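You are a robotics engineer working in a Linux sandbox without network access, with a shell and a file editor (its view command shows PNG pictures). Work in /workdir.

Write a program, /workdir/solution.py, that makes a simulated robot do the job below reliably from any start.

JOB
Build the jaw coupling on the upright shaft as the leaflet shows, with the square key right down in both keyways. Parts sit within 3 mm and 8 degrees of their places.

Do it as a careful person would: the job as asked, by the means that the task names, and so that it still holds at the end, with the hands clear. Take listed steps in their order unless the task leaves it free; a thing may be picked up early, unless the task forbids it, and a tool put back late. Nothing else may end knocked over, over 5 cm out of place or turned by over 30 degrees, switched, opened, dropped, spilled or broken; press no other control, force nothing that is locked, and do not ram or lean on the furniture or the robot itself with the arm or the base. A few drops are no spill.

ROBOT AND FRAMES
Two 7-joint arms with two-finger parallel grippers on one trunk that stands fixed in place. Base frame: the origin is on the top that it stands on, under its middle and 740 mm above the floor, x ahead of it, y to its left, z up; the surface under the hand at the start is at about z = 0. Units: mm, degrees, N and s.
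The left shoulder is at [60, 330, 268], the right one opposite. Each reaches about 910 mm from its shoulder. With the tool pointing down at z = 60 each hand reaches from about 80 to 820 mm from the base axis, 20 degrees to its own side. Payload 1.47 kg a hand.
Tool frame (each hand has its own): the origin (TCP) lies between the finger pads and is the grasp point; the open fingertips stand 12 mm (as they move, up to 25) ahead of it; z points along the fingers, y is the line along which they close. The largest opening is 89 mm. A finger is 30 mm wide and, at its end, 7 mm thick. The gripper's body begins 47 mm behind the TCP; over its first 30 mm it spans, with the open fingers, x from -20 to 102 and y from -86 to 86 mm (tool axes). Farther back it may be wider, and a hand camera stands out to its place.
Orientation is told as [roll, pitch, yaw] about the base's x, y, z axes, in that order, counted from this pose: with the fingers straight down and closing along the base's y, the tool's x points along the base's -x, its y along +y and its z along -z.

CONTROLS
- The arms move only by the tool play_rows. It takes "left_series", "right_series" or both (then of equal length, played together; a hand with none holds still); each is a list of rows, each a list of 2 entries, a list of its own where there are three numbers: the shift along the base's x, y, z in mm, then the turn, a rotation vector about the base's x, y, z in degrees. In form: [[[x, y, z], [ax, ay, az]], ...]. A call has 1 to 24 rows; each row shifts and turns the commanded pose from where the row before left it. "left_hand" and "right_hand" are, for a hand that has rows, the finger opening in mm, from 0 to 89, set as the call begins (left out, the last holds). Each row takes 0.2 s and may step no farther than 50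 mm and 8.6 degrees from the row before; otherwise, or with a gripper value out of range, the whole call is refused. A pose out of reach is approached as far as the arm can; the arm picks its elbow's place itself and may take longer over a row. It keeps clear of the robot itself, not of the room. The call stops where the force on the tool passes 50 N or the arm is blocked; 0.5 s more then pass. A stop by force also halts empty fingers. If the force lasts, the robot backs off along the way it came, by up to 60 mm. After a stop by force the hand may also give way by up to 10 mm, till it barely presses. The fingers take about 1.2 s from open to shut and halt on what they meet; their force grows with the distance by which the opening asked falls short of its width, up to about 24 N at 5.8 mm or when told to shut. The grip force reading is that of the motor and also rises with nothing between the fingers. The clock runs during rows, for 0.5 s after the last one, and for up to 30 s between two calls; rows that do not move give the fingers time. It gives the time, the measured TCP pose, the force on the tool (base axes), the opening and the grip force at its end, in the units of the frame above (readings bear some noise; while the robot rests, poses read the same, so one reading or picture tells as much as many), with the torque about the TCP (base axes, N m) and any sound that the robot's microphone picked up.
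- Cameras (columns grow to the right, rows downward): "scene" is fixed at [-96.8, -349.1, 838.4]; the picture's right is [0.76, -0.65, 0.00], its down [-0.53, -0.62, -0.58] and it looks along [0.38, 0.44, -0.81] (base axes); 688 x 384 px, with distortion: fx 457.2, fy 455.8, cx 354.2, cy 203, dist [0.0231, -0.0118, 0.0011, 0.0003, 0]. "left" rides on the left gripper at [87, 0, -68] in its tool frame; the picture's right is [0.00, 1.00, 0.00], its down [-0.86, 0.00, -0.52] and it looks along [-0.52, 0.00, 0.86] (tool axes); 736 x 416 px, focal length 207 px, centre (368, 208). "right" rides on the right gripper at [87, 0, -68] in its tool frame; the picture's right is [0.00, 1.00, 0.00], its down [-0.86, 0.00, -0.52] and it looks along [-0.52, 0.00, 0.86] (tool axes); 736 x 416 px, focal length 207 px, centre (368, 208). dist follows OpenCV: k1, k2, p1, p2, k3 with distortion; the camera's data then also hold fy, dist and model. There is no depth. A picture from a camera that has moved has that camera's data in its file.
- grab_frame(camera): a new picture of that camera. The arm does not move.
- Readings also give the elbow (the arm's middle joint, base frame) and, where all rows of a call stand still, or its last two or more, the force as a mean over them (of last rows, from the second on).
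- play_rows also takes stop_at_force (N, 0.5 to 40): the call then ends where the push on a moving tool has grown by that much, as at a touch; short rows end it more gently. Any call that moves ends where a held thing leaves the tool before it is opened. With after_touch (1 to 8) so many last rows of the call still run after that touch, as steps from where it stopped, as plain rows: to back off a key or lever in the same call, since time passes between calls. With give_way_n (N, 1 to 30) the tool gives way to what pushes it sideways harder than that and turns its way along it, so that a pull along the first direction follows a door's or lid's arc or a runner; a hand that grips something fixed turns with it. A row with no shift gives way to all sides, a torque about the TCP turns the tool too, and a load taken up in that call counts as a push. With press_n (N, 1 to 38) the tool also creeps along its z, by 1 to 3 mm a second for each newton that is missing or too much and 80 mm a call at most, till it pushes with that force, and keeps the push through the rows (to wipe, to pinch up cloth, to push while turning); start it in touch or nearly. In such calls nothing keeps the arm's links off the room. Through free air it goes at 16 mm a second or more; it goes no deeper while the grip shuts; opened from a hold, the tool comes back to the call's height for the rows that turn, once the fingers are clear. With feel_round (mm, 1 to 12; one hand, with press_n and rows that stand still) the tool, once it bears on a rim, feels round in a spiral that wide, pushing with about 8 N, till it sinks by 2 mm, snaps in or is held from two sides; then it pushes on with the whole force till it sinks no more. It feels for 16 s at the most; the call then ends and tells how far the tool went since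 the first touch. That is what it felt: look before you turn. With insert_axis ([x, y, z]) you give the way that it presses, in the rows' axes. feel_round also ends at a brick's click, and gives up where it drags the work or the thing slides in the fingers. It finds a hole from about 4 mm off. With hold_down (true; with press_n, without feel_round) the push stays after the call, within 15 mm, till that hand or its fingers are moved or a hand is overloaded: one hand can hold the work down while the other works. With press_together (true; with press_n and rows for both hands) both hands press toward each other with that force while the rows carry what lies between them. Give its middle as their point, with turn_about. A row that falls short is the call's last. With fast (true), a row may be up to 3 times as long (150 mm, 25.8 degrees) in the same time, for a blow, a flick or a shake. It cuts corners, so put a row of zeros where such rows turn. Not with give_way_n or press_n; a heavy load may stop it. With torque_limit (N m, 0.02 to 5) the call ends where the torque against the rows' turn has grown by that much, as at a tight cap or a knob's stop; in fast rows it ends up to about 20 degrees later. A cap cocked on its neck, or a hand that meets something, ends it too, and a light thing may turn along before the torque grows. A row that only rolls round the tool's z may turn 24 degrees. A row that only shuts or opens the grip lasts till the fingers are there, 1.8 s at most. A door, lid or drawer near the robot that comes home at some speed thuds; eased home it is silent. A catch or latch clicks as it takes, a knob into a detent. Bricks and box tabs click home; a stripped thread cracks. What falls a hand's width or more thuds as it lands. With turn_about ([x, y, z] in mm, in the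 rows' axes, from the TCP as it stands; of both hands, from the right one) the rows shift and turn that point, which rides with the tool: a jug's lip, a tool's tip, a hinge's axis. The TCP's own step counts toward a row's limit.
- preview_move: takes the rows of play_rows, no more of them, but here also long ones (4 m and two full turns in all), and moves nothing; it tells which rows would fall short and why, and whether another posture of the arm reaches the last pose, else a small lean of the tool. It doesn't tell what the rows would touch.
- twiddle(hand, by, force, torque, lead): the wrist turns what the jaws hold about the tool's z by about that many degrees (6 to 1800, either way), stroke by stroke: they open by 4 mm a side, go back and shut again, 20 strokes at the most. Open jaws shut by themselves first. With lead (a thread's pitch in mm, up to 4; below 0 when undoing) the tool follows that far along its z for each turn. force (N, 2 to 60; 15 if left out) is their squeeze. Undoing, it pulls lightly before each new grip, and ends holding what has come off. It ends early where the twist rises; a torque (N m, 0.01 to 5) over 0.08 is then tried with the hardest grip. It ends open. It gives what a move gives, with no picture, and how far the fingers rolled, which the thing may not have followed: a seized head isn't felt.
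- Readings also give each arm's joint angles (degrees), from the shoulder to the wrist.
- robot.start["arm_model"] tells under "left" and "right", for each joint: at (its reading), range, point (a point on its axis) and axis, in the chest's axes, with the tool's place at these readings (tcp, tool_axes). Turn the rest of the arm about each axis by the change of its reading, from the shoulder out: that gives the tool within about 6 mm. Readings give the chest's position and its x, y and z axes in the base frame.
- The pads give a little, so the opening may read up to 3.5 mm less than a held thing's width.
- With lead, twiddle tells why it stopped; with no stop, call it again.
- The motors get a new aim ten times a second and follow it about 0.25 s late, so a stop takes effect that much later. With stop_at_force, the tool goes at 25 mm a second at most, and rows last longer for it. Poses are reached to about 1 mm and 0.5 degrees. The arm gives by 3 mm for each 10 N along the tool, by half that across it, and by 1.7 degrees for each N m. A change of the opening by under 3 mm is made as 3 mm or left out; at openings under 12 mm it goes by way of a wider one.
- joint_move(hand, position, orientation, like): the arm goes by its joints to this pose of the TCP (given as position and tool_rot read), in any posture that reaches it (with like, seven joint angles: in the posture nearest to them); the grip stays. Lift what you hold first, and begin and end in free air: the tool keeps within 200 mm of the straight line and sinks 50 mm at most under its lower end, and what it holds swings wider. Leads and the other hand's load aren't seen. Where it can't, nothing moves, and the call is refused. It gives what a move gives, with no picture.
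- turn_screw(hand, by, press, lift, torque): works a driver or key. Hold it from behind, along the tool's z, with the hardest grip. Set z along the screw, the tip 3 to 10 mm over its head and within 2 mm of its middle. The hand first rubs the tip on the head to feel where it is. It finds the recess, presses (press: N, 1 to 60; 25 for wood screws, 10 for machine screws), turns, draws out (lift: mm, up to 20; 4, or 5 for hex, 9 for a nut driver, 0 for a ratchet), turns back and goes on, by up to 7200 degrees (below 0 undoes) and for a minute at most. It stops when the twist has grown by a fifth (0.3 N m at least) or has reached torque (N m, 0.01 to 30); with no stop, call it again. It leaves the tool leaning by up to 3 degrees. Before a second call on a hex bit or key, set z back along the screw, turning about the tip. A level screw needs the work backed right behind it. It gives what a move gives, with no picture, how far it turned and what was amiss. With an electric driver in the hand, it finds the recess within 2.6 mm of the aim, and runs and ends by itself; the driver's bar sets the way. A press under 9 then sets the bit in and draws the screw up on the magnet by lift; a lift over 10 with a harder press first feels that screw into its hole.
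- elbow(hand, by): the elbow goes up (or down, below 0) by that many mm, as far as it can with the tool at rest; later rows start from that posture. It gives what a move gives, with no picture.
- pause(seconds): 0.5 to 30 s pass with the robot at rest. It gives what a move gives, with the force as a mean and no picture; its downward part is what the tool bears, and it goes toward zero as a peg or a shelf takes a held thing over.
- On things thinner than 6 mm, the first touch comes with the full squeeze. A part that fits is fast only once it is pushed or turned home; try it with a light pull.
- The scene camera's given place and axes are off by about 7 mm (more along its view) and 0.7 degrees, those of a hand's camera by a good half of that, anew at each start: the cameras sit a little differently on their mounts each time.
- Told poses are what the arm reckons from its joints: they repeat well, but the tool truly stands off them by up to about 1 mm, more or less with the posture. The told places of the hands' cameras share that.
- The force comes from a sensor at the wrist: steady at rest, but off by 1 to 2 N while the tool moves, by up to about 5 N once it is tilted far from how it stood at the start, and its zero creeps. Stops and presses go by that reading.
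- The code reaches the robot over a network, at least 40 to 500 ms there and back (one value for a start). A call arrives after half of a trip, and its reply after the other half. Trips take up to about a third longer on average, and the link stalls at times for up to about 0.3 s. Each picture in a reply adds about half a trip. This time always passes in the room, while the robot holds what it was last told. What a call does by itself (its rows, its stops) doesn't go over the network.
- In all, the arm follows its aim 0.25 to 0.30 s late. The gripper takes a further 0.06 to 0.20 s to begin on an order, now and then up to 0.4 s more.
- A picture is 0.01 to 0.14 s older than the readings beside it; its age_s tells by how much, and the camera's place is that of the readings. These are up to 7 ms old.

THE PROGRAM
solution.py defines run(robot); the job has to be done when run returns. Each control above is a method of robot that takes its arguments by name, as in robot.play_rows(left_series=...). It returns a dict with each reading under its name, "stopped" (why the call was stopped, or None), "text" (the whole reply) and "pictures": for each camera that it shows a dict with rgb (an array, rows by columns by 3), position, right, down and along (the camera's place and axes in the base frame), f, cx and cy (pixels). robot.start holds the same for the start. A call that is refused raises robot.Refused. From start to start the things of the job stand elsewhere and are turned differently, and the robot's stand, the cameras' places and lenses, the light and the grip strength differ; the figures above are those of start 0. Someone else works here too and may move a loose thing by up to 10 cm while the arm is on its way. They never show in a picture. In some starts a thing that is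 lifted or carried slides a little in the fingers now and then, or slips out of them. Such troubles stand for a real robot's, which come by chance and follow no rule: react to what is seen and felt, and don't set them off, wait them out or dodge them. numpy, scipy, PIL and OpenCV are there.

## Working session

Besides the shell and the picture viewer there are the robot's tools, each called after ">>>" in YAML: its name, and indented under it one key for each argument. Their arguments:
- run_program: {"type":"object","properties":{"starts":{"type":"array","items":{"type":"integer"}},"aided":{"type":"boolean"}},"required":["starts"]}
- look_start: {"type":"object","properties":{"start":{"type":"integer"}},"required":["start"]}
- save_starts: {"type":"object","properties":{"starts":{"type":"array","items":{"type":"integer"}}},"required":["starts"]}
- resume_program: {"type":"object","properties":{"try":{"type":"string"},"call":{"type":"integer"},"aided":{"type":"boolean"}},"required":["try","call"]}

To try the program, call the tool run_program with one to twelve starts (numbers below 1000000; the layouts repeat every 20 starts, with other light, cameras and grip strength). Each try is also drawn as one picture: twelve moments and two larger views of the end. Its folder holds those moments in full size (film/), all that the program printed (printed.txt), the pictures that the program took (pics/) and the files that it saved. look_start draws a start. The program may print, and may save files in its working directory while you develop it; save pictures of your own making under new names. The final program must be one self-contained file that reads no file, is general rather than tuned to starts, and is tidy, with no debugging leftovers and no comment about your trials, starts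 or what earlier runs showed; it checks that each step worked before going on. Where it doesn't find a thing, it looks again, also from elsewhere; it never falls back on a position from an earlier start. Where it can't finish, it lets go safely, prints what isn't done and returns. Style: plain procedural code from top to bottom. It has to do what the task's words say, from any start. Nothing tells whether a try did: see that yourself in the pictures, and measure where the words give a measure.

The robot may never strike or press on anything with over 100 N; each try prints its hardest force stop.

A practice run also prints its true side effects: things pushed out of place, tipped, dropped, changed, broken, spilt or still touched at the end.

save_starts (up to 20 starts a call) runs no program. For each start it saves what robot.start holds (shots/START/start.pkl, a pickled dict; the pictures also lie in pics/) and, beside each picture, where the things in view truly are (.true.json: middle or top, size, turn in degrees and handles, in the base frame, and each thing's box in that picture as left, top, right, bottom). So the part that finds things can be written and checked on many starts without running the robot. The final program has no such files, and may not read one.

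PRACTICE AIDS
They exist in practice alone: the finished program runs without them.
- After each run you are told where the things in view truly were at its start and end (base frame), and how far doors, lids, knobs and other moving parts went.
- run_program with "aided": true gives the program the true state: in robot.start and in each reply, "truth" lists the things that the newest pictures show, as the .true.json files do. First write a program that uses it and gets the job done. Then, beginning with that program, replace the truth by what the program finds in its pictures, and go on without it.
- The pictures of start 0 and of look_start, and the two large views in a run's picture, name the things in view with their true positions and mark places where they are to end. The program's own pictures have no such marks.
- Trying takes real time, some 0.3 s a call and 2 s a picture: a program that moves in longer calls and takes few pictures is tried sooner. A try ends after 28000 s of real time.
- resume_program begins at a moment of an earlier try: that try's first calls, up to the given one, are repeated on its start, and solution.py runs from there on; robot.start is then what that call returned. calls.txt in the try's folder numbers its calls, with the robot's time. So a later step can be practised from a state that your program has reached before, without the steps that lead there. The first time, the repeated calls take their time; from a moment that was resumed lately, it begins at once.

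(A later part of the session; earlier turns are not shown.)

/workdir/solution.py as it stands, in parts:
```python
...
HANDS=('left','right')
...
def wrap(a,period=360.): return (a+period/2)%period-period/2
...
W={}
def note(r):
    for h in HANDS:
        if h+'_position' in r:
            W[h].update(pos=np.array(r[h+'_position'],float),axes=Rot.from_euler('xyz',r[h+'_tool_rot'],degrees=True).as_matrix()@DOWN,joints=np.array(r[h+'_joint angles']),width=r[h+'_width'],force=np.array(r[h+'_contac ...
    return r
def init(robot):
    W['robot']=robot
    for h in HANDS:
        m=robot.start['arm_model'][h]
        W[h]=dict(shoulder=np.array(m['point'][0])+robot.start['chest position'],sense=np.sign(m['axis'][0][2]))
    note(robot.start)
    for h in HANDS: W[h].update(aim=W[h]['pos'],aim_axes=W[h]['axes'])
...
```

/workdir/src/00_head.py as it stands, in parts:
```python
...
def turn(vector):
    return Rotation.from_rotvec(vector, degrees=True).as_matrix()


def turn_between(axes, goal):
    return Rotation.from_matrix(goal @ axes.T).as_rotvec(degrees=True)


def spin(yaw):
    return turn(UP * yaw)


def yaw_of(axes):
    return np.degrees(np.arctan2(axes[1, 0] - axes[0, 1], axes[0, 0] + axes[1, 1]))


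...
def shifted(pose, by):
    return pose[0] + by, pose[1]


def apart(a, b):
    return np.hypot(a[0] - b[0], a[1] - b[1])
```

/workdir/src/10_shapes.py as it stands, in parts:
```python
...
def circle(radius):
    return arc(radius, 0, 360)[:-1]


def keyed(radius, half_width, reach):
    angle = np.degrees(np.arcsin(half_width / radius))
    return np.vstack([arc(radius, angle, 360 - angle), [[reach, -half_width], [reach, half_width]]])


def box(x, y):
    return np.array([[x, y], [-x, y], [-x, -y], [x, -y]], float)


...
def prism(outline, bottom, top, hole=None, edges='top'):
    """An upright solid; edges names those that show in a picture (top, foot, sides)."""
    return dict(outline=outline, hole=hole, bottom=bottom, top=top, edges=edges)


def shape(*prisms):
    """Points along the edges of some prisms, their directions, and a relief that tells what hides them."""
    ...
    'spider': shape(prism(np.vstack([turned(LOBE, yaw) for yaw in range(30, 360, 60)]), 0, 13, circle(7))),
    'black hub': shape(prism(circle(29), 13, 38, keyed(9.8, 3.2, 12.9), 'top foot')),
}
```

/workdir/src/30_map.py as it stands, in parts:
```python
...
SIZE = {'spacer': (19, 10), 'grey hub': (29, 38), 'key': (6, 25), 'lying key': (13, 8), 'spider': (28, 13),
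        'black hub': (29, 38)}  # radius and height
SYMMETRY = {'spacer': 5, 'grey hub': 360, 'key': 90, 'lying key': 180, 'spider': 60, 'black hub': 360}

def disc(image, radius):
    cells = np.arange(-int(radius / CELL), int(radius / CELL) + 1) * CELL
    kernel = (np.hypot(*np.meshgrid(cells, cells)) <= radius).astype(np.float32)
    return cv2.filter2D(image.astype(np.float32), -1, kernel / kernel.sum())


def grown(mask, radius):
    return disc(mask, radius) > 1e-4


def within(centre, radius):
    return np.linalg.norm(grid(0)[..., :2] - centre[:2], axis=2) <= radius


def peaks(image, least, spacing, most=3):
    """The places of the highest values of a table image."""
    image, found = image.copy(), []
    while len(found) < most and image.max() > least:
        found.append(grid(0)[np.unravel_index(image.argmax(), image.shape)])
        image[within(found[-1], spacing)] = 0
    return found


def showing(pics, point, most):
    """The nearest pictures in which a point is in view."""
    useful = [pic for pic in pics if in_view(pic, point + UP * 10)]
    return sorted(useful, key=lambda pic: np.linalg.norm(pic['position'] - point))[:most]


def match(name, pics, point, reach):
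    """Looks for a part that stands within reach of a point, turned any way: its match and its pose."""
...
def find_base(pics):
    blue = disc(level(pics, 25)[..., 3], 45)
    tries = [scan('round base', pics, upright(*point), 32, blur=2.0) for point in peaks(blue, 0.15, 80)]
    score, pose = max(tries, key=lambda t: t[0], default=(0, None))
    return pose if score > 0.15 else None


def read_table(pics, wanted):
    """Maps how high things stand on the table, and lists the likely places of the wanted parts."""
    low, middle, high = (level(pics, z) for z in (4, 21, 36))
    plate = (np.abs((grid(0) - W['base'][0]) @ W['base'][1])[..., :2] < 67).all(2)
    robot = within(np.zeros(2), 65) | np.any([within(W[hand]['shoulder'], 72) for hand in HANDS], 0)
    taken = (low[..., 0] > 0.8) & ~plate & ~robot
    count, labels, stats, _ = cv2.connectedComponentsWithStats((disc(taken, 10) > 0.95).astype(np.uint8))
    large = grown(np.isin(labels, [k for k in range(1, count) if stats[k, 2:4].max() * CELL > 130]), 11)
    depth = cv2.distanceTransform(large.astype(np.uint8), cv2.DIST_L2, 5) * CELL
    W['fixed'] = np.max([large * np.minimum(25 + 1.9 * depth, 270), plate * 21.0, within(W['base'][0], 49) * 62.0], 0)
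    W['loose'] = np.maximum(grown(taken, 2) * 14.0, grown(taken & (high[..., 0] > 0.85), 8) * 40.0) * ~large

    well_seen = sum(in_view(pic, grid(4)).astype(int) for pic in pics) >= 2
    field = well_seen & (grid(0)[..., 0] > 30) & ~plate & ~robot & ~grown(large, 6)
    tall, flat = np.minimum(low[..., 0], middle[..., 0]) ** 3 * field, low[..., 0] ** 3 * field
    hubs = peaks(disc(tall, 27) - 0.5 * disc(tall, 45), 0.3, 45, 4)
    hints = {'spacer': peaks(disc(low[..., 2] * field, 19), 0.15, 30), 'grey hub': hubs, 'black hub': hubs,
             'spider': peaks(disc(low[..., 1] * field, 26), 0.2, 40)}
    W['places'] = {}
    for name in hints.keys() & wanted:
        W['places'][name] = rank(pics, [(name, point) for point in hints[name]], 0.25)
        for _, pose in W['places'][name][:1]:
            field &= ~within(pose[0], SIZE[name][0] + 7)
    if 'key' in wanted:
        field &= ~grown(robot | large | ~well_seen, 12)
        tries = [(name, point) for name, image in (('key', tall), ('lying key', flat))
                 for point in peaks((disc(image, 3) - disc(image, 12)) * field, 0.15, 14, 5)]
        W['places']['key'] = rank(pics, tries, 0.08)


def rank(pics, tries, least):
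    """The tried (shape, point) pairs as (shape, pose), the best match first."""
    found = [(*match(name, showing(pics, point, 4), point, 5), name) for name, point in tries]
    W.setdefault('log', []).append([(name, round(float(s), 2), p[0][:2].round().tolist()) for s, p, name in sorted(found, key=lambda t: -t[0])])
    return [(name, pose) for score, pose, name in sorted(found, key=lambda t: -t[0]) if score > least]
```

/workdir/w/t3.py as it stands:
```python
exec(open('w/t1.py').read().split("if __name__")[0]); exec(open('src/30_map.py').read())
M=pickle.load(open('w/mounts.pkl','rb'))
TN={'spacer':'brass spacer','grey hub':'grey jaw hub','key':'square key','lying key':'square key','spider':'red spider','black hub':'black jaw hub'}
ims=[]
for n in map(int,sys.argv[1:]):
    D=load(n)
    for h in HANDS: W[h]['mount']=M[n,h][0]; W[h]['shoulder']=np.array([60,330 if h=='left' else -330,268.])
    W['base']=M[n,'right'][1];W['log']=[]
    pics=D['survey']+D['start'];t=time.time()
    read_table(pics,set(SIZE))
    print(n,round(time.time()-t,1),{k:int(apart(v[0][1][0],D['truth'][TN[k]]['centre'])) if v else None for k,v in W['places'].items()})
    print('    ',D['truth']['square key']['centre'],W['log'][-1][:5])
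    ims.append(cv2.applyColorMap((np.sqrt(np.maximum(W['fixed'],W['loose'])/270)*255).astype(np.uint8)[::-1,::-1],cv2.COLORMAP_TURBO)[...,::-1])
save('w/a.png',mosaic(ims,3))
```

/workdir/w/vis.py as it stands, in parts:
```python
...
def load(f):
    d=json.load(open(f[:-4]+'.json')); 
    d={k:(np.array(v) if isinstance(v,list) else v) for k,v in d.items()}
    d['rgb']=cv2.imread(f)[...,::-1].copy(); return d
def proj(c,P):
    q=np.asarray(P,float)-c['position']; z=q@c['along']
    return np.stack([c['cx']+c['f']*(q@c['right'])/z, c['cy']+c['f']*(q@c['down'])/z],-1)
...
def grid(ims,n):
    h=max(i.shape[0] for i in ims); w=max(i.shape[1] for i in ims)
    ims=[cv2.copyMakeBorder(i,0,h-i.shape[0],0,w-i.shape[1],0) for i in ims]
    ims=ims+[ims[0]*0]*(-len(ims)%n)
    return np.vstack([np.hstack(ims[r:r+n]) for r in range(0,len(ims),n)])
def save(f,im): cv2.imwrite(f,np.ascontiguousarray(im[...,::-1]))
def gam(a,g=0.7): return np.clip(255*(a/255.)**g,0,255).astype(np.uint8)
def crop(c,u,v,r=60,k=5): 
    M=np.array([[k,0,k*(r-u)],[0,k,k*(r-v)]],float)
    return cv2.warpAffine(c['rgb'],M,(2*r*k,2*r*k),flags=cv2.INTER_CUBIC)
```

View /workdir/w/a.png

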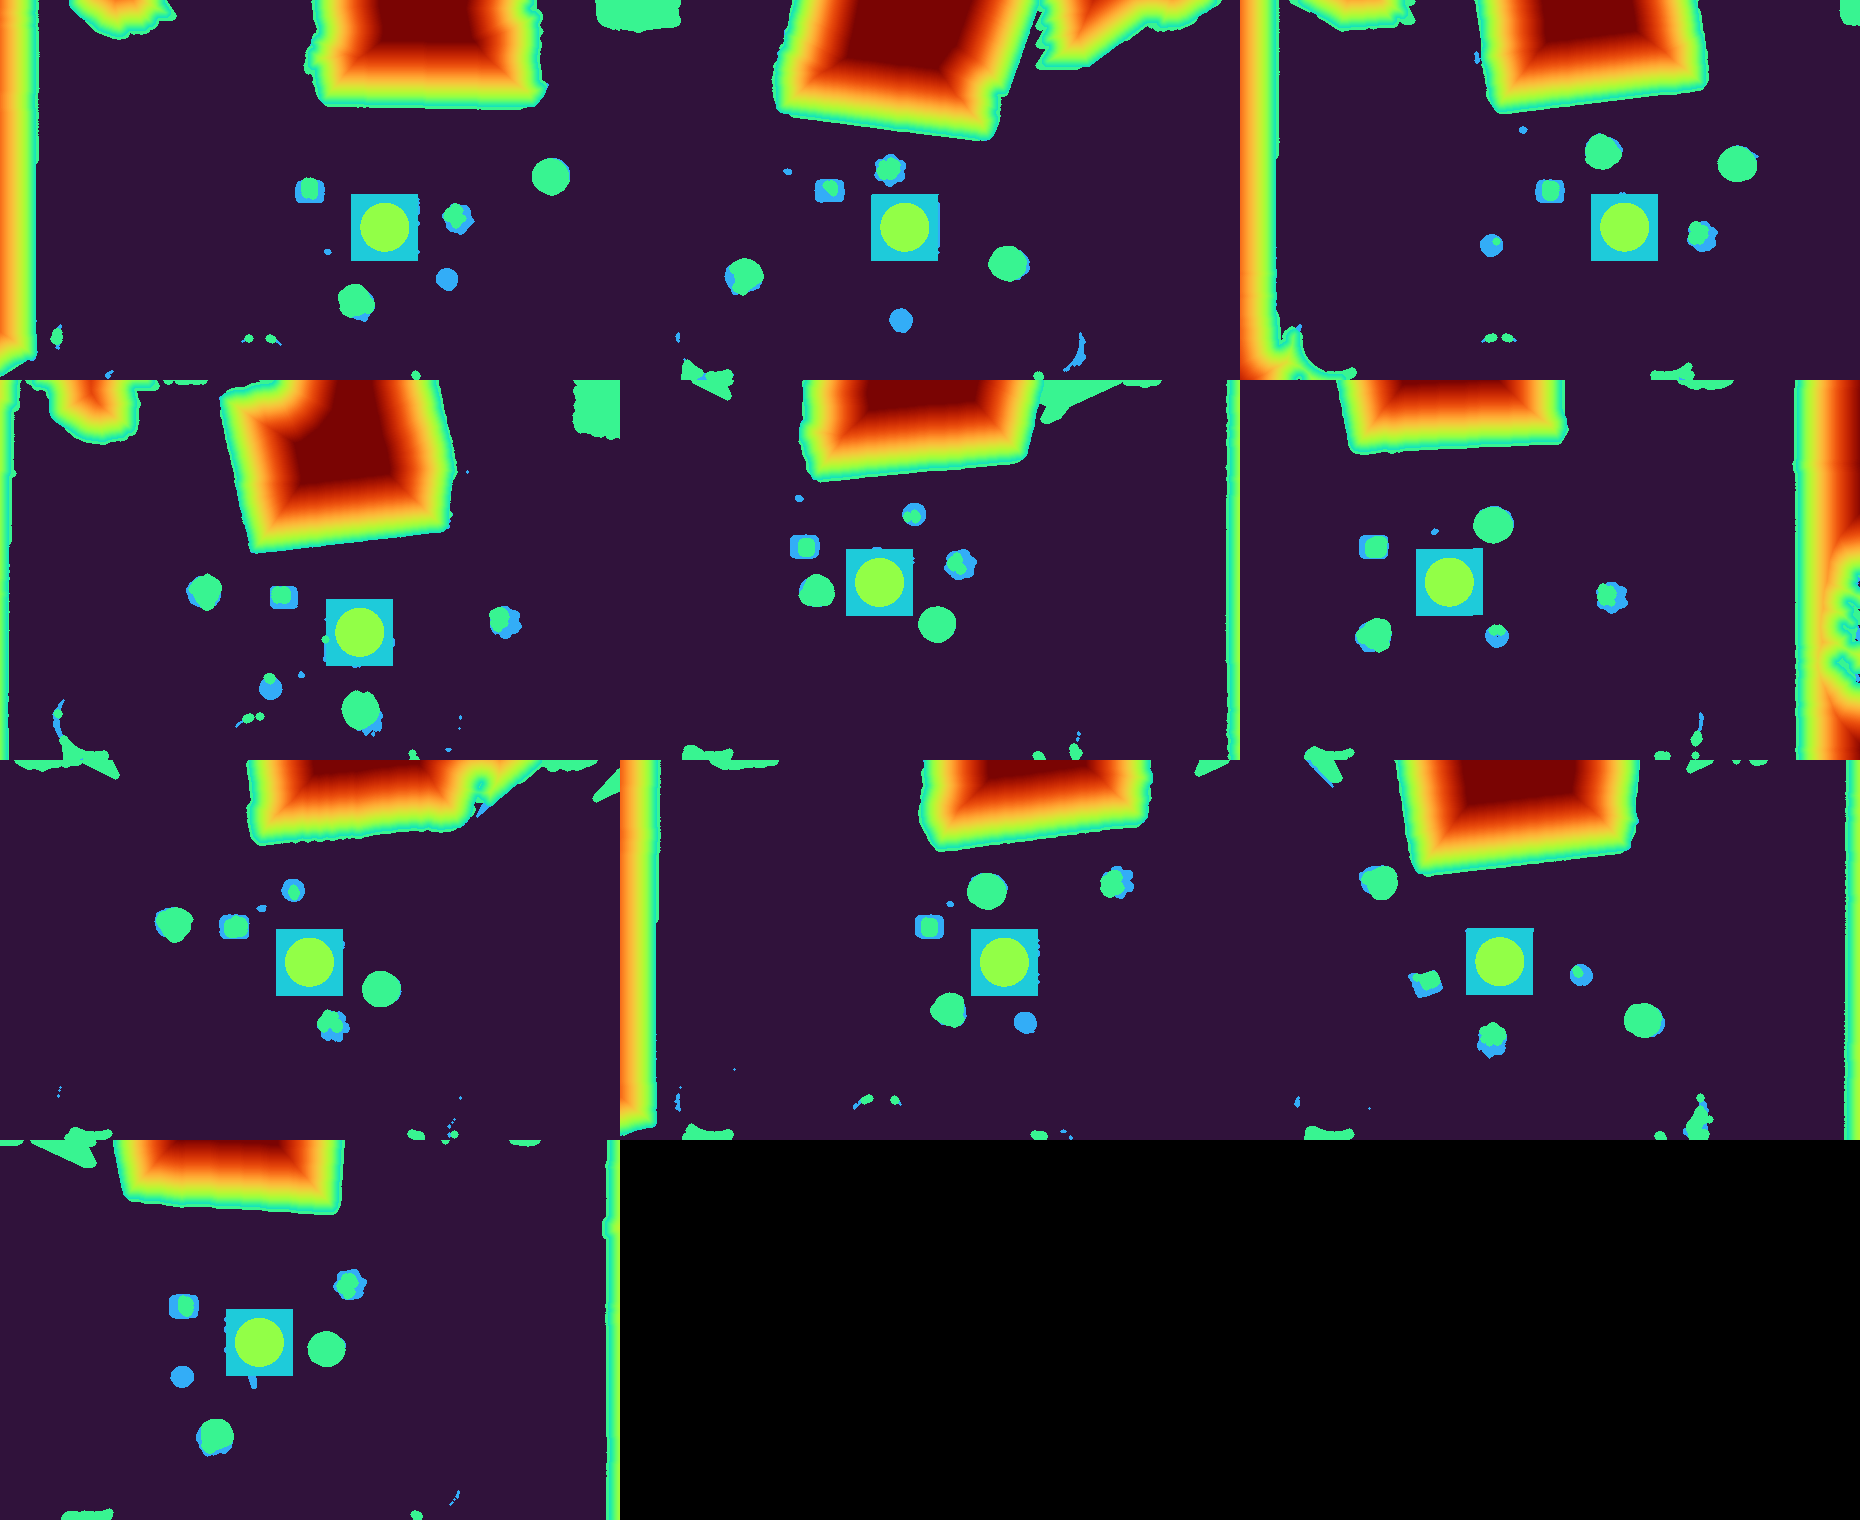

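```bash
cd /workdir && python3 - <<'E'
s=open('src/10_shapes.py').read()
s=s.replace("""    'black hub': shape(prism(circle(29), 13, 38, keyed(9.8, 3.2, 12.9), 'top foot')),
""","""    'black hub': shape(prism(circle(29), 13, 38, keyed(9.8, 3.2, 12.9), 'top foot')),
    'key block': shape(prism(box(25, 20), 0, 11, box(4.5, 4.5))),
""")
open('src/10_shapes.py','w').write(s)
s=open('src/30_map.py').read()
a=s.index('def read_table');b=s.index('def rank')
s=s[:a]+'''def read_table(pics, wanted):
    """Maps how high things stand on the table, and lists the likely places of the wanted parts."""
    low, middle, high = (level(pics, z) for z in (4, 21, 36))
    plate = under(W['base'], 67, 67)
    robot = within(np.zeros(2), 75) | np.any([within(W[hand]['shoulder'], 72) for hand in HANDS], 0)
    taken = (low[..., 0] > 0.8) & ~plate & ~robot
    count, labels, stats, _ = cv2.connectedComponentsWithStats((disc(taken, 10) > 0.95).astype(np.uint8))
    large = grown(np.isin(labels, [k for k in range(1, count) if stats[k, 2:4].max() * CELL > 140]), 11)
    leaning = np.minimum(25 + 1.9 * CELL * np.cumsum(large, 0), 270) * large  # the leaflet leans back
    W['fixed'] = np.max([cv2.dilate(leaning, np.ones((1, 9))), plate * 21.0, within(W['base'][0], 49) * 62.0], 0)
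    W['loose'] = np.maximum(grown(taken, 2) * 14.0, grown(taken & (high[..., 0] > 0.85), 8) * 40.0) * ~large

    well_seen = sum(in_view(pic, grid(4)).astype(int) for pic in pics) >= 2
    field = well_seen & (grid(0)[..., 0] > 30) & ~plate & ~robot & ~grown(large, 6)
    field &= np.any([within(W[hand]['shoulder'], 700) for hand in HANDS], 0)
    tall, flat = np.minimum(low[..., 0], middle[..., 0]) ** 3 * field, low[..., 0] ** 3 * field
    hubs = peaks(disc(tall, 27) - 0.5 * disc(tall, 45), 0.3, 45, 4)
    hints = {'spacer': peaks(disc(low[..., 2] * field, 19), 0.15, 30), 'grey hub': hubs, 'black hub': hubs,
             'spider': peaks(disc(low[..., 1] * field, 26), 0.2, 40)}
    W['places'] = {}
    for name in filter(hints.get, wanted):
        W['places'][name] = rank(pics, [(name, point) for point in hints[name]], 0.25)
        for _, pose in W['places'][name][:1]:
            field &= ~within(pose[0], SIZE[name][0] + 7)
            mark(name, pose)
    blocks = peaks(disc(flat * field, 20) - 0.5 * disc(flat * field, 36), 0.4, 40, 2)
    for _, pose in rank(pics, [('key block', point) for point in blocks], 0.25)[:1]:
        field &= ~under(pose, 28, 23)
        W['loose'][under(pose, 33, 28)] = np.minimum(W['loose'][under(pose, 33, 28)], 12)
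    if 'key' in wanted:
        tries = [(name, point) for name, image in (('key', tall * field), ('lying key', flat * field)) for point in
                 peaks((disc(image, 3) - disc(image, 12)) * ~grown(robot | large | ~well_seen, 12), 0.15, 14, 4)]
        W['places']['key'] = rank(pics, tries, 0.08)
        for name, pose in W['places']['key'][:1]:
            mark(name, pose)


def mark(name, pose, present=True):
    """Enters a part in the height map, or takes it out."""
    radius, height = SIZE[name]
    W['loose'][within(pose[0], radius + 9)] = 0
    W['loose'][within(pose[0], radius + 3)] = (height + 1) * present


'''+s[b:]
s=s.replace('''def peaks(''','''def under(pose, half_x, half_y):
    return (np.abs((grid(0) - pose[0]) @ pose[1])[..., :2] <= [half_x, half_y]).all(2)


def peaks(''')
s=s.replace("'spider': 60, 'black hub': 360}","'spider': 60, 'black hub': 360,\n            'key block': 180}")
open('src/30_map.py','w').write(s)
E
sed -i 's/read_table(pics,set(SIZE))/read_table(pics,list(SIZE))/' w/t3.py; python3 w/t3.py 41 43 45 47 48 51 54 55 56 57
```

```text
41 10.9 {'spacer': 2, 'grey hub': 3, 'spider': 4, 'black hub': 1, 'key': 2}
     [235.0, -135.0, 13.0] [('key', 0.33, [236.0, -137.0]), ('lying key', 0.21, [412.0, -612.0]), ('lying key', 0.2, [392.0, -621.0]), ('lying key', 0.14, [101.0, -204.0]), ('lying key', 0.13, [236.0, -147.0])]
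43 11.0 {'spacer': 1, 'grey hub': 1, 'spider': 1, 'black hub': 3, 'key': 1}
     [393.0, 183.0, 13.0] [('key', 0.29, [395.0, 182.0]), ('lying key', 0.27, [235.0, -273.0]), ('lying key', 0.19, [225.0, -288.0]), ('lying key', 0.18, [207.0, -291.0]), ('lying key', 0.15, [394.0, 182.0])]
45 10.6 {'spacer': 1, 'grey hub': 2, 'spider': 0, 'black hub': 2, 'key': 412}
     [476.0, -46.0, 13.0] [('lying key', 0.26, [432.0, -457.0]), ('key', 0.25, [478.0, -47.0]), ('key', 0.18, [465.0, -189.0]), ('lying key', 0.14, [434.0, -511.0]), ('lying key', 0.12, [478.0, -41.0])]
47 9.6 {'spacer': 3, 'grey hub': 3, 'spider': 1, 'black hub': 2, 'key': 3}
     [153.0, -85.0, 13.0] [('key', 0.22, [150.0, -86.0]), ('key', 0.2, [654.0, -644.0]), ('key', 0.15, [691.0, -651.0]), ('lying key', 0.14, [64.0, -231.0]), ('lying key', 0.13, [76.0, -235.0])]
48 9.5 {'spacer': 1, 'grey hub': 1, 'spider': 0, 'black hub': 1, 'key': 1}
     [500.0, 160.0, 13.0] [('key', 0.28, [501.0, 160.0]), ('lying key', 0.24, [403.0, 2.0]), ('lying key', 0.23, [253.0, -152.0]), ('lying key', 0.18, [502.0, 168.0]), ('lying key', 0.16, [374.0, -72.0])]
51 9.9 {'spacer': 0, 'grey hub': 1, 'spider': 0, 'black hub': 1, 'key': 0}
     [435.0, 130.0, 13.0] [('key', 0.28, [436.0, 130.0]), ('lying key', 0.24, [476.0, -11.0]), ('lying key', 0.22, [470.0, 35.0]), ('lying key', 0.21, [465.0, 39.0]), ('lying key', 0.15, [435.0, 132.0])]
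54 9.7 {'spacer': 0, 'grey hub': 1, 'spider': 1, 'black hub': 1, 'key': 0}
     [441.0, -4.0, 13.0] [('key', 0.32, [442.0, -4.0]), ('lying key', 0.18, [442.0, -2.0]), ('lying key', 0.12, [275.0, -275.0]), ('lying key', 0.11, [435.0, 198.0]), ('lying key', 0.1, [254.0, -280.0])]
55 9.8 {'spacer': 4, 'grey hub': 1, 'spider': 1, 'black hub': 1, 'key': 2}
     [450.0, -141.0, 13.0] [('key', 0.27, [451.0, -143.0]), ('lying key', 0.19, [489.0, -241.0]), ('lying key', 0.19, [472.0, -244.0]), ('lying key', 0.18, [511.0, -229.0]), ('key', 0.18, [504.0, -235.0])]
56 9.4 {'spacer': 1, 'grey hub': 2, 'spider': 0, 'black hub': 2, 'key': 497}
     [306.0, 176.0, 13.0] [('lying key', 0.25, [231.0, -316.0]), ('lying key', 0.2, [308.0, 162.0]), ('lying key', 0.13, [209.0, -322.0]), ('lying key', 0.11, [506.0, 269.0]), ('key', 0.07, [304.0, 175.0])]
57 9.6 {'spacer': 1, 'grey hub': 1, 'spider': 0, 'black hub': 1, 'key': 1}
     [254.0, 12.0, 4.0] [('lying key', 0.42, [255.0, 13.0]), ('lying key', 0.41, [255.0, 13.0]), ('lying key', 0.26, [345.0, -159.0]), ('lying key', 0.16, [117.0, 106.0]), ('key', 0.16, [325.0, -166.0])]
```

```bash
cd /workdir && python3 - <<'E'
s=open('src/30_map.py').read()
a=s.index("    if 'key' in wanted:");b=s.index('def mark')
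s=s[:a]+'''    if 'key' in wanted:
        W['places']['key'] = key_places(pics, tall * field, flat * field, ~grown(robot | large | ~well_seen, 12))
        for name, pose in W['places']['key'][:1]:
            mark(name, pose)


def key_places(pics, tall, flat, field):
    """Where something slim stands or lies alone, the likeliest place first."""
    found = []
    for name, image in (('key', tall), ('lying key', flat)):
        slim = (disc(image, 3) - disc(image, 12)) * field
        for point in peaks(slim, 0.15, 14, 4):
            score, pose = match(name, showing(pics, point, 4), point, 4)
            inside = under(pose, 3, 3) if name == 'key' else under(pose, 11, 3)
            around = under(pose, 11, 11) & ~under(pose, 7, 7) if name == 'key' else under(pose, 11, 12) & ~under(pose, 11, 7)
            found.append(((score + 0.2) * (image[inside].mean() - image[around].mean()), name, pose))
    W.setdefault('log', []).append([(name, round(float(s), 2), p[0][:2].round().tolist()) for s, name, p in sorted(found, key=lambda t: -t[0])])
    return [(name, pose) for merit, name, pose in sorted(found, key=lambda t: -t[0]) if merit > 0.04]


'''+s[b:]
open('src/30_map.py','w').write(s)
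E
python3 w/t3.py 41 43 45 47 48 51 54 55 56 57 | grep '^  '
```

```text
     [235.0, -135.0, 13.0] [('key', 0.39, [236.0, -137.0]), ('lying key', 0.14, [392.0, -621.0]), ('lying key', 0.08, [236.0, -147.0]), ('key', 0.06, [145.0, -160.0]), ('lying key', 0.03, [411.0, -613.0])]
     [393.0, 183.0, 13.0] [('key', 0.42, [395.0, 182.0]), ('lying key', 0.18, [394.0, 182.0]), ('lying key', 0.13, [225.0, -289.0]), ('lying key', 0.11, [233.0, -281.0]), ('key', 0.07, [212.0, -295.0])]
     [476.0, -46.0, 13.0] [('key', 0.38, [478.0, -47.0]), ('lying key', 0.16, [478.0, -41.0]), ('key', 0.04, [465.0, -188.0]), ('key', 0.03, [439.0, -454.0]), ('lying key', 0.01, [434.0, -511.0])]
     [153.0, -85.0, 13.0] [('key', 0.2, [150.0, -86.0]), ('lying key', 0.1, [143.0, -85.0]), ('key', 0.07, [654.0, -644.0]), ('key', 0.02, [42.0, -206.0]), ('lying key', 0.01, [678.0, -652.0])]
     [500.0, 160.0, 13.0] [('key', 0.43, [501.0, 160.0]), ('lying key', 0.18, [502.0, 169.0]), ('lying key', 0.09, [403.0, 2.0]), ('lying key', 0.08, [253.0, -152.0]), ('lying key', 0.02, [374.0, -72.0])]
     [435.0, 130.0, 13.0] [('key', 0.34, [436.0, 130.0]), ('lying key', 0.14, [435.0, 132.0]), ('lying key', 0.08, [475.0, -12.0]), ('lying key', 0.03, [465.0, 40.0]), ('key', -0.0, [463.0, 43.0])]
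     [441.0, -4.0, 13.0] [('key', 0.43, [442.0, -4.0]), ('lying key', 0.25, [442.0, -2.0]), ('lying key', 0.06, [435.0, 199.0]), ('key', 0.06, [289.0, -280.0]), ('key', -0.02, [278.0, -277.0])]
     [450.0, -141.0, 13.0] [('key', 0.34, [451.0, -143.0]), ('lying key', 0.13, [450.0, -149.0]), ('key', 0.05, [504.0, -236.0]), ('key', 0.01, [473.0, -256.0]), ('key', -0.02, [491.0, -245.0])]
     [306.0, 176.0, 13.0] [('lying key', 0.25, [206.0, -321.0]), ('lying key', 0.19, [306.0, 168.0]), ('lying key', 0.13, [235.0, -313.0]), ('key', 0.12, [505.0, 276.0]), ('key', 0.09, [304.0, 175.0])]
     [254.0, 12.0, 4.0] [('lying key', 0.58, [255.0, 13.0]), ('lying key', 0.37, [259.0, 14.0]), ('lying key', 0.08, [343.0, -163.0]), ('key', 0.0, [267.0, 17.0]), ('key', -0.03, [325.0, -166.0])]
```

```bash
cd /workdir && python3 - <<'E'
s=open('src/30_map.py').read()
s=s.replace("""    if 'key' in wanted:
        W['places']['key'] = key_places""","""    if 'key' in wanted:
        field &= ~grown(disc(taken, 11) > 0.99, 13)
        W['places']['key'] = key_places""")
open('src/30_map.py','w').write(s)
E
python3 w/t3.py 56 41 57 | grep '^  '
cat > src/40_arm.py <<'E'
# ---------------------------------------------------------------- the arms

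class GiveUp(Exception):
    """The job cannot be carried on."""


def note(reply):
    for hand in HANDS:
        if hand + '_position' in reply:
            axes = Rotation.from_euler('xyz', reply[hand + '_tool_rot'], degrees=True).as_matrix() @ FINGERS_DOWN
            W[hand].update(tool=(np.array(reply[hand + '_position'], float), axes), width=reply[hand + '_width'],
                           joints=np.array(reply[hand + '_joint angles']))
    return reply


def tool_pose(point, yaw, pitch=0.0):
    return np.array(point, float), spin(yaw) @ turn([0, pitch, 0]) @ FINGERS_DOWN


def heading(pose):
    return np.degrees(np.arctan2(-pose[1][0, 1], pose[1][1, 1]))


def bearing(hand, point):
    x, y = (point - W[hand]['shoulder'])[:2]
    return np.degrees(np.arctan2(y, x))


def twist(hand, pose):
    """The wrist's turn at a tool pose; 0 where the camera is on the side away from the shoulder."""
    return wrap(heading(pose) - 180 - bearing(hand, pose[0]))


def comfortable(hand, pose):
    wrist = pose[0] - 247 * pose[1][:, 2]
    return abs(twist(hand, pose)) <= 135 and 185 < apart(wrist, W[hand]['shoulder']) < 700


def hand_points(width):
    """Points on the fingers, the gripper's body and the camera, in the tool frame."""
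    fingers = [[x, side * (width / 2 + out), fingertip(width) - back] for x in range(-15, 16, 5) for side in (-1, 1)
               for back, out in ((0, 0), (0, 4), (0, 8), (20, 15), (40, 22), (45, 32))]
    body = [[x, y, -47] for x in np.linspace(-20, 102, 13) for y in np.linspace(-86, 86, 17)]
    wrist = [[x, y, z] for x in (-45, 102) for y in (-86, -43, 0, 43, 86) for z in (-77, -130, -200)]
    return np.array(fingers + body + wrist)


def clearance(pose, points):
    """The least height of some points of the tool frame over what stands on the table."""
    world = points @ pose[1].T + pose[0]
    if 'fixed' not in W:
        return world[:, 2].min() - 255
    rows, columns = np.clip(np.round((world[:, :2] - CORNER) / CELL).astype(int), 0, np.array(W['fixed'].shape) - 1).T
    stack = (np.linalg.norm(world[:, :2] - W['base'][0][:2], axis=1) < 35) * W['top']
    return (world[:, 2] - np.max([W['fixed'][rows, columns], W['loose'][rows, columns], stack], 0)).min()


def line(start, goal, step=40.0, swing=8.0):
    """Poses along the straight way from one pose to another."""
    vector = turn_between(start[1], goal[1])
    count = int(np.ceil(max(np.linalg.norm(goal[0] - start[0]) / step, np.linalg.norm(vector) / swing, 1)))
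    return [(start[0] + (goal[0] - start[0]) * s, turn(vector * s) @ start[1]) for s in np.arange(1, count + 1) / count]


def route(hand, start, goal, points):
    """Poses up, across and down to a goal: over all things, round the shoulder, without winding the wrist."""
    shoulder = W[hand]['shoulder']
    least = min(apart(start[0], shoulder), apart(goal[0], shoulder), 240)
    first, last = twist(hand, start), twist(hand, goal)
    if start is W[hand]['aim']:
        wound = -W[hand]['sense'] * W[hand]['joints'][6]
        first = wound + wrap(first - wound)
    tilts = [spin(-heading(pose)) @ pose[1] for pose in (start, goal)]
    fine = []
    for s in np.linspace(0, 1, 161):
        point = start[0] + (goal[0] - start[0]) * s
        point[:2] = (shoulder + (point - shoulder) * max(1, least / apart(point, shoulder)))[:2]
        yaw = first + (last - first) * s + 180 + bearing(hand, point)
        fine.append((point, spin(yaw) @ turn(turn_between(*tilts) * s) @ tilts[0]))
    floor = max(pose[0][2] + max(15 - clearance(pose, points), 50 - (points @ pose[1][2] + pose[0][2]).min())
                for pose in fine)
    fine = [(np.r_[point[:2], max(point[2], floor)], axes) for point, axes in fine]
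    across = [fine[0]]
    for pose, after in zip(fine[1:], fine[2:]):
        if len(line(across[-1], after)) > 1:
            across += line(across[-1], pose)
    return line(start, fine[0]) + across[1:] + line(across[-1], fine[-1]) + line(fine[-1], goal)


def series(start, poses):
    return [[(b[0] - a[0]).tolist(), turn_between(a[1], b[1]).tolist()] for a, b in zip([start] + poses, poses)]


def reachable(hand, poses):
    """Whether the arm can follow these poses from where it is."""
    some = [poses[k] for k in np.unique(np.linspace(0, len(poses) - 1, 24).round().astype(int))]
    try:
        reply = W['robot'].preview_move(**{hand + '_series': series(W[hand]['aim'], some)})
    except W['robot'].Refused:
        return False
    return 'fall short' not in reply['text']


def play(hand, poses, **options):
    """Moves through the poses; False if the arm was stopped or fell short."""
    arm = W[hand]
    arm['parked'] = False
    for k in range(0, len(poses), 24):
        way = [arm['aim']] + poses[k:k + 24]
        reply = note(W['robot'].play_rows(**{hand + '_series': series(way[0], way[1:])}, **options))
        arm['aim'] = way[-1]
        if reply['stopped'] or np.linalg.norm(arm['tool'][0] - arm['aim'][0]) > 6:
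            passed = [pose for a, b in zip(way, way[1:]) for pose in [a] + line(a, b, 0.2, 0.5)]
            nearest = min(passed, key=lambda pose: np.linalg.norm(pose[0] - arm['tool'][0]))
            on_the_way = (np.linalg.norm(nearest[0] - arm['tool'][0]) < 1.5
                          and np.linalg.norm(turn_between(nearest[1], arm['tool'][1])) < 1.5)
            arm['aim'] = nearest if on_the_way else arm['tool']
            return False
    return True


def square_up(hand):
    """Brings the elbow back over the line from shoulder to hand, so that the arm's posture repeats."""
    arm = W[hand]
    aim, joints = arm['aim'], arm['joints']
    like = [arm['sense'] * bearing(hand, aim[0]), joints[1], 0, joints[3], 0, joints[5], -arm['sense'] * twist(hand, aim)]
    angles = Rotation.from_matrix(aim[1] @ FINGERS_DOWN).as_euler('xyz', degrees=True)
    try:
        note(W['robot'].joint_move(hand=hand, position=aim[0].tolist(), orientation=angles.tolist(),
                                   like=[float(angle) for angle in like]))
    except W['robot'].Refused:
        pass


def outline(hand):
    """Points on the hand and on what it holds, in the tool frame."""
    points = hand_points(W[hand]['width'])
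    if W[hand]['held']:
        name, grip = W[hand]['held']
        rim = np.c_[circle(SIZE[name][0] + 3)[::6], np.zeros(13)]
        points = np.vstack([points, np.vstack([rim, rim * 0.5]) @ grip[1].T + grip[0]])
    return points


def go(hand, goal):
    """Travels to a pose in free air; False if the arm did not get there."""
    arrived = play(hand, route(hand, W[hand]['aim'], goal, outline(hand)))
    if arrived and abs(W[hand]['joints'][2]) > 6:
        square_up(hand)
    return arrived


def can_go(hand, goal, then=()):
    return reachable(hand, route(hand, W[hand]['aim'], goal, outline(hand)) + list(then))


def set_fingers(hand, width):
    still = [W[hand]['aim']] * 2
    play(hand, still, **{hand + '_hand': float(width)})
    for _ in range(4):
        before = W[hand]['width']
        if abs(before - width) < 1.5:
            break
        play(hand, still)
        if abs(W[hand]['width'] - before) < 0.3:
            break


def rise(hand, by, step=15.0):
    return play(hand, line(W[hand]['aim'], shifted(W[hand]['aim'], UP * by), step))


def feel_to(hand, goal, step=1.5, force=5.0):
    """Moves slowly to a pose; False if it touched something on the way."""
    return play(hand, line(W[hand]['aim'], goal, step), stop_at_force=force)


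def snap(hand):
    picture = W['robot'].grab_frame(camera=hand)['pictures'][hand]
    return prepare(picture, hand, W[hand]['tool'], W[hand]['width'])


def side_pose(hand, x, out, pitch=0.0):
    return tool_pose([x, out * np.sign(W[hand]['shoulder'][1]), 290], 180, pitch)


def park(hand):
    if not W[hand]['parked']:
        W[hand]['parked'] = go(hand, side_pose(hand, 280, 470))


def other(hand):
    return HANDS[1 - HANDS.index(hand)]


def wake(robot):
    W.clear()
    W.update(robot=robot, top=100.0)
    for hand in HANDS:
        model = robot.start['arm_model'][hand]
        W[hand] = dict(shoulder=np.array(model['point'][0]) + robot.start['chest position'], mount=np.zeros(6),
                       sense=np.sign(model['axis'][0][2]), held=None, parked=False)
    note(robot.start)
    for hand in HANDS:
        W[hand]['aim'] = W[hand]['tool']


E
cat > src/50_survey.py <<'E'
# ---------------------------------------------------------------- looking round

VIEWS = ((340, 330, 20), (340, 110, 20), (170, 110, 0))  # x, distance to the hand's side, pitch
MORE_VIEWS = ((250, 520, 0), (400, 450, 25), (420, 220, 25), (380, 0, 25), (240, 0, 0), (210, 140, -10))


def look_round(views):
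    pics = []
    for hand in HANDS:
        park(other(hand))
        for view in views:
            if go(hand, side_pose(hand, *view)):
                pics.append(snap(hand))
    return pics


def view_pose(hand, point, wrist_turn, back, z, pitch=0.0):
    """A tool pose at height z that stands back from a point; with back = 87 the camera is right over it."""
    yaw = wrist_turn + 180 + bearing(hand, point)
    return tool_pose(np.r_[point[:2], z] + spin(yaw)[:, 0] * back, yaw, pitch)


def look_from(hand, poses):
    """Pictures from those of the poses that are safe and in reach."""
    return [snap(hand) for pose in poses if comfortable(hand, pose) and clearance(pose, outline(hand)) > 10
            and can_go(hand, pose) and go(hand, pose)]


def calibrate(hand):
    """Measures the base, and how the camera sits on the hand, from pictures taken all round the shaft."""
    views = ((-110, 50, 140), (-70, 60, 200), (-40, 0, 150), (0, 0, 215), (40, 0, 150), (110, 50, 140))
    pics = look_from(hand, [view_pose(hand, W['base'][0], *view) for view in views])
    if len(pics) < 3:
        return False
    farthest = max(pics, key=lambda pic: pic['position'][2])
    pose = scan('round base', [farthest], W['base'], 14, blur=1.5)[1]
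    pose = fit('round base', pics, pose, (20, 20, 0.01, 0.01, 0.01, 0.01), (12, 10, 8, 6, 4, 3, 2), True)
    pose = scan('base', pics, pose, 0, np.arange(0, 360, 3.0), 1.5)[1]
    pose = fit('base', pics, pose, ON_TABLE, (4, 3, 2, 1.5, 1.5), True)
    if scan('base', pics, pose)[0] < 0.4:
        W[hand]['mount'] = np.zeros(6)
        return False
    W['base'] = pose
    return True


def get_bearings(robot):
    """Finds the base, picks the hand that builds, calibrates both cameras and maps the table."""
    pics = [prepare(robot.start['pictures'][hand], hand, W[hand]['tool'], W[hand]['width']) for hand in HANDS]
    for views in (VIEWS, MORE_VIEWS):
        pics += look_round(views)
        W['base'] = find_base(pics)
        if W['base'] is None:
            continue
        W['main'] = min(HANDS, key=lambda hand: apart(W[hand]['shoulder'], W['base'][0]))
        read_table(pics, [])
        park(other(W['main']))
        if calibrate(W['main']):
            helper = [pic for pic in pics if pic['hand'] != W['main']]
            fit('base', helper, W['base'], [0.01] * 6, (8, 6, 4, 3, 2, 1.5), True)
            read_table(pics, W['to do'])
            return
    raise GiveUp('the base with the shaft was not found')


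E
cat > src/90_dev.py <<'E'
import pickle, time
np.set_printoptions(precision=1, suppress=True, linewidth=200, legacy='1.25')
def slim(pic): return {k: (v.astype(np.uint8) if k == 'rgb' else v) for k, v in pic.items() if k in ('hand','tool','width','rgb','f','axes','position','centre')}
E
cat > src/x1.py <<'E'
def run(robot):
    wake(robot); W['to do']=['spacer','grey hub','key','spider','black hub']
    get_bearings(robot)
    h=W['main'];b=W['base']
    print(h,b[0],round(yaw_of(b[1]),2),W['left']['mount'],W['right']['mount'])
    print({k:v[0][1][0][:2] if v else None for k,v in W['places'].items()})
    pics=look_from(h,[view_pose(h,b[0],*v) for v in ((-110,50,140),(-90,0,150,30),(-90,40,150,-20),(-40,0,150),(0,0,215),(40,0,150),(90,0,150,30),(90,40,150,-20),(110,50,140))])
    pickle.dump(dict(pics=[slim(p) for p in pics],base=b,mount=W[h]['mount']),open('cal.pkl','wb'))
    set_fingers(h,0)
    out=[]
    for d,z,yaw in (([0,0,0],100,180),([0,-57,0],12,180),([0,-110,0],0,180),([0,23.5,0],60,180)):
        p=b[0]+d+UP*(z+24+10)
        if z==0 and W['loose'][within(p,25)].max()>0: continue
        go(h,tool_pose(p+UP*(0 if z==100 else 30),yaw)); play(h,line(W[h]['aim'],tool_pose(p,yaw),5),stop_at_force=5)
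        feel_to(h,tool_pose(p-UP*20,yaw),1.0,3)
        r=note(robot.pause(seconds=0.5))
        out.append((z,W[h]['tool'][0][2],round(W[h]['aim'][0][2],1),r[h+'_contact_force'][2])); rise(h,60)
    print(out)
E
cat > build.sh <<'E'
#!/bin/bash
cd /workdir; cat src/[0-8]*.py > solution.py; for f in "$@"; do cat src/$f.py >> solution.py; done; python3 -m py_compile solution.py
E
chmod +x build.sh; ./build.sh 90_dev x1
```

```text
     [306.0, 176.0, 13.0] [('lying key', 0.1, [306.0, 168.0]), ('key', 0.1, [304.0, 175.0]), ('key', 0.01, [32.0, -414.0]), ('lying key', 0.0, [40.0, -440.0]), ('key', -0.0, [44.0, -434.0])]
     [235.0, -135.0, 13.0] [('key', 0.39, [236.0, -137.0]), ('lying key', 0.08, [236.0, -147.0]), ('lying key', 0.02, [572.0, -582.0]), ('lying key', -0.0, [101.0, -204.0]), ('lying key', -0.02, [105.0, -183.0])]
     [254.0, 12.0, 4.0] [('lying key', 0.58, [255.0, 13.0]), ('lying key', 0.37, [259.0, 14.0]), ('key', 0.0, [267.0, 17.0]), ('lying key', -0.0, [357.0, 63.0]), ('lying key', -0.01, [113.0, 95.0])]
```

>>> run_program:
  starts: [60,67,63,74]

```text
start 60: the program ran to its end; ended at 167 s after 104 calls; force stops 0; side effects: none; picture: runs/009_start60/film.png
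truly, at the start (base frame, mm): brass spacer middle [454.0, 42.0, 5.0], turned 77.0 degrees; grey jaw hub middle [283.0, 237.0, 19.0], turned 49.0 degrees; square key middle [456.0, 163.0, 13.0], turned 145.0 degrees; red spider middle [231.0, -210.0, 7.0], turned -164.0 degrees; black jaw hub middle [213.0, -101.0, 19.0], turned -114.0 degrees; key block middle [405.0, 250.0, 6.0], turned -90.0 degrees; leaflet middle [656.0, 44.0, 133.0], turned -95.0 degrees
truly, at the end (base frame, mm): brass spacer middle [454.0, 42.0, 5.0], turned 77.0 degrees; grey jaw hub middle [283.0, 237.0, 19.0], turned 49.0 degrees; square key middle [456.0, 163.0, 13.0], turned 145.0 degrees; red spider middle [231.0, -210.0, 7.0], turned -164.0 degrees; black jaw hub middle [213.0, -101.0, 19.0], turned -114.0 degrees; key block middle [405.0, 250.0, 6.0], turned -90.0 degrees; leaflet middle [656.0, 44.0, 133.0], turned -95.0 degrees
left [334.6 100.8  -0. ] 179.98 [  2.4   2.6 -14.9  -0.5   0.1  -0.1] [ -1.5   2.  -11.2   0.2  -0.1  -0.2]
{'grey hub': array([282.5, 239.4]), 'spider': array([ 230.4, -210.5]), 'black hub': array([ 212.3, -101.2]), 'key': array([456. , 164.1])}
[(100, 121.5, 121.6, 0.0), (12, 62.1, 61.9, 0.4), (0, 24.3, 24.4, 0.4), (60, 113.0, 112.8, 0.3)]

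start 67: the program ran to its end; ended at 155 s after 108 calls; force stops 0; side effects: none; picture: runs/009_start67/film.png
truly, at the start (base frame, mm): brass spacer middle [127.0, -26.0, 5.0], turned -2.0 degrees; grey jaw hub middle [314.0, 104.0, 19.0], turned -23.0 degrees; square key middle [153.0, -85.0, 13.0], turned 67.0 degrees; red spider middle [256.0, -490.0, 7.0], turned -55.0 degrees; black jaw hub middle [79.0, -201.0, 19.0], turned 136.0 degrees; leaflet middle [489.0, -187.0, 133.0], turned -78.0 degrees; key block middle [305.0, -50.0, 6.0], turned -90.0 degrees; square keys carton middle [680.0, -700.0, 25.0], turned -97.0 degrees
truly, at the end (base frame, mm): brass spacer middle [127.0, -26.0, 5.0], turned -2.0 degrees; grey jaw hub middle [314.0, 104.0, 19.0], turned -23.0 degrees; square key middle [153.0, -85.0, 13.0], turned 67.0 degrees; red spider middle [256.0, -490.0, 7.0], turned -55.0 degrees; black jaw hub middle [79.0, -201.0, 19.0], turned 136.0 degrees; key block middle [305.0, -50.0, 6.0], turned -90.0 degrees; leaflet middle [489.0, -187.0, 133.0], turned -78.0 degrees
right [ 235.6 -200.    -0. ] 179.87 [ 0.1  9.1  2.7 -0.2 -0.   0.2] [-0.9  2.  -4.4 -0.3  0.   0.1]
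{'spacer': array([126.1, -25. ]), 'grey hub': array([314.9, 105.6]), 'spider': array([ 257. , -493.1]), 'black hub': array([  78.7, -201.2]), 'key': array([153.5, -84.8])}
[(100, 121.6, 121.6, 0.9), (12, 61.8, 61.6, 0.1), (0, 25.0, 25.0, 0.5), (60, 104.3, 104.2, 0.0)]

start 63: the program ran to its end; ended at 147 s after 102 calls; force stops 0; side effects: none; picture: runs/009_start63/film.png
truly, at the start (base frame, mm): brass spacer middle [98.0, -42.0, 5.0], turned 164.0 degrees; grey jaw hub middle [183.0, 270.0, 19.0], turned 69.0 degrees; square key middle [393.0, 183.0, 13.0], turned -24.0 degrees; red spider middle [397.0, -21.0, 7.0], turned 56.0 degrees; black jaw hub middle [211.0, -257.0, 19.0], turned 105.0 degrees; key block middle [355.0, 100.0, 6.0], turned -90.0 degrees; leaflet middle [581.0, -21.0, 133.0], turned -97.0 degrees
truly, at the end (base frame, mm): brass spacer middle [98.0, -42.0, 5.0], turned 164.0 degrees; grey jaw hub middle [183.0, 270.0, 19.0], turned 69.0 degrees; square key middle [393.0, 183.0, 13.0], turned -24.0 degrees; red spider middle [397.0, -21.0, 7.0], turned 56.0 degrees; black jaw hub middle [211.0, -257.0, 19.0], turned 105.0 degrees; key block middle [355.0, 100.0, 6.0], turned -90.0 degrees; leaflet middle [581.0, -21.0, 133.0], turned -97.0 degrees
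right [285.6 -49.7  -0. ] 179.87 [-0.7  4.1  2.4 -0.8 -0.1  0. ] [ 3.9 -0.7 -5.6 -0.6  0.1 -0.7]
{'spacer': array([ 97.8, -42.5]), 'grey hub': array([180.4, 271.1]), 'spider': array([397.2, -19.3]), 'black hub': array([ 211.6, -257.9]), 'key': array([392.1, 182.8])}
[(100, 122.1, 122.2, 0.1), (12, 62.6, 62.4, 0.4), (0, 25.0, 25.0, 0.1), (60, 114.3, 114.2, 0.3)]

start 74: the program ran to its end; ended at 157 s after 103 calls; force stops 0; side effects: none; picture: runs/009_start74/film.png
truly, at the start (base frame, mm): brass spacer middle [478.0, -67.0, 5.0], turned 4.0 degrees; grey jaw hub middle [410.0, 170.0, 19.0], turned -22.0 degrees; square key middle [441.0, -4.0, 13.0], turned 115.0 degrees; red spider middle [208.0, -147.0, 7.0], turned 83.0 degrees; black jaw hub middle [281.0, -243.0, 19.0], turned 1.0 degrees; key block middle [405.0, 50.0, 6.0], turned -90.0 degrees; leaflet middle [693.0, -198.0, 133.0], turned -84.0 degrees
truly, at the end (base frame, mm): brass spacer middle [478.0, -67.0, 5.0], turned 4.0 degrees; grey jaw hub middle [410.0, 170.0, 19.0], turned -22.0 degrees; square key middle [441.0, -4.0, 13.0], turned 115.0 degrees; red spider middle [208.0, -147.0, 7.0], turned 83.0 degrees; black jaw hub middle [281.0, -243.0, 19.0], turned 1.0 degrees; key block middle [405.0, 50.0, 6.0], turned -90.0 degrees; leaflet middle [693.0, -198.0, 133.0], turned -84.0 degrees
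right [ 335.8 -100.3   -0. ] 179.89 [ 0.4  3.4  3.  -0.2 -0.6 -0.4] [-1.1  3.6 -7.5  0.2 -0.3 -0.4]
{'spacer': array([478.7, -67.7]), 'grey hub': array([410. , 167.8]), 'spider': array([ 208.3, -148.5]), 'black hub': array([ 280.6, -244.3]), 'key': array([441.6,  -5.1])}
[(100, 121.7, 121.8, 0.0), (12, 62.1, 62.0, 0.1), (0, 24.4, 24.4, 0.3), (60, 113.7, 113.6, -0.1)]
```

```bash
cd /workdir && ls runs/009_start60/pics | head -30; python3 - <<'E'
import sys; sys.path.insert(0,'w')
from vis import *
import glob
ims=[]
for f in sorted(glob.glob('runs/009_start60/pics/*.png'))[:14]:
    if 'scene' in f: continue
    c=load(f);uv=proj(c,np.array([454,42,5.]))
    if 0<uv[0]<736 and 0<uv[1]<416: ims.append(crop(c,int(uv[0]),int(uv[1]),25,5))
D=__import__('pickle').load(open('runs/009_start74/cal.pkl','rb'))
big=[]
for p in D['pics']:
    q=(np.r_[D['base'][0][:2],60]-p['position'])@p['axes'].T;uv=q[:2]/q[2]*p['f']+p['centre']
    big.append(gam(crop(p,int(uv[0]),int(uv[1]),75,4)))
a=grid(ims,7);b=grid(big[:9],3)
save('w/a.png',grid([a,b],1)[np.r_[0:a.shape[0],b.shape[0]:2*b.shape[0]]])
E
```

```text
000_left.json
000_left.png
000_right.json
000_right.png
000_scene.json
000_scene.png
008_left.json
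008_left.png
012_left.json
012_left.png
015_left.json
015_left.png
022_right.json
022_right.png
025_right.json
025_right.png
029_right.json
029_right.png
037_left.json
037_left.png
040_left.json
040_left.png
045_left.json
045_left.png
050_left.json
050_left.png
053_left.json
053_left.png
058_left.json
058_left.png
```

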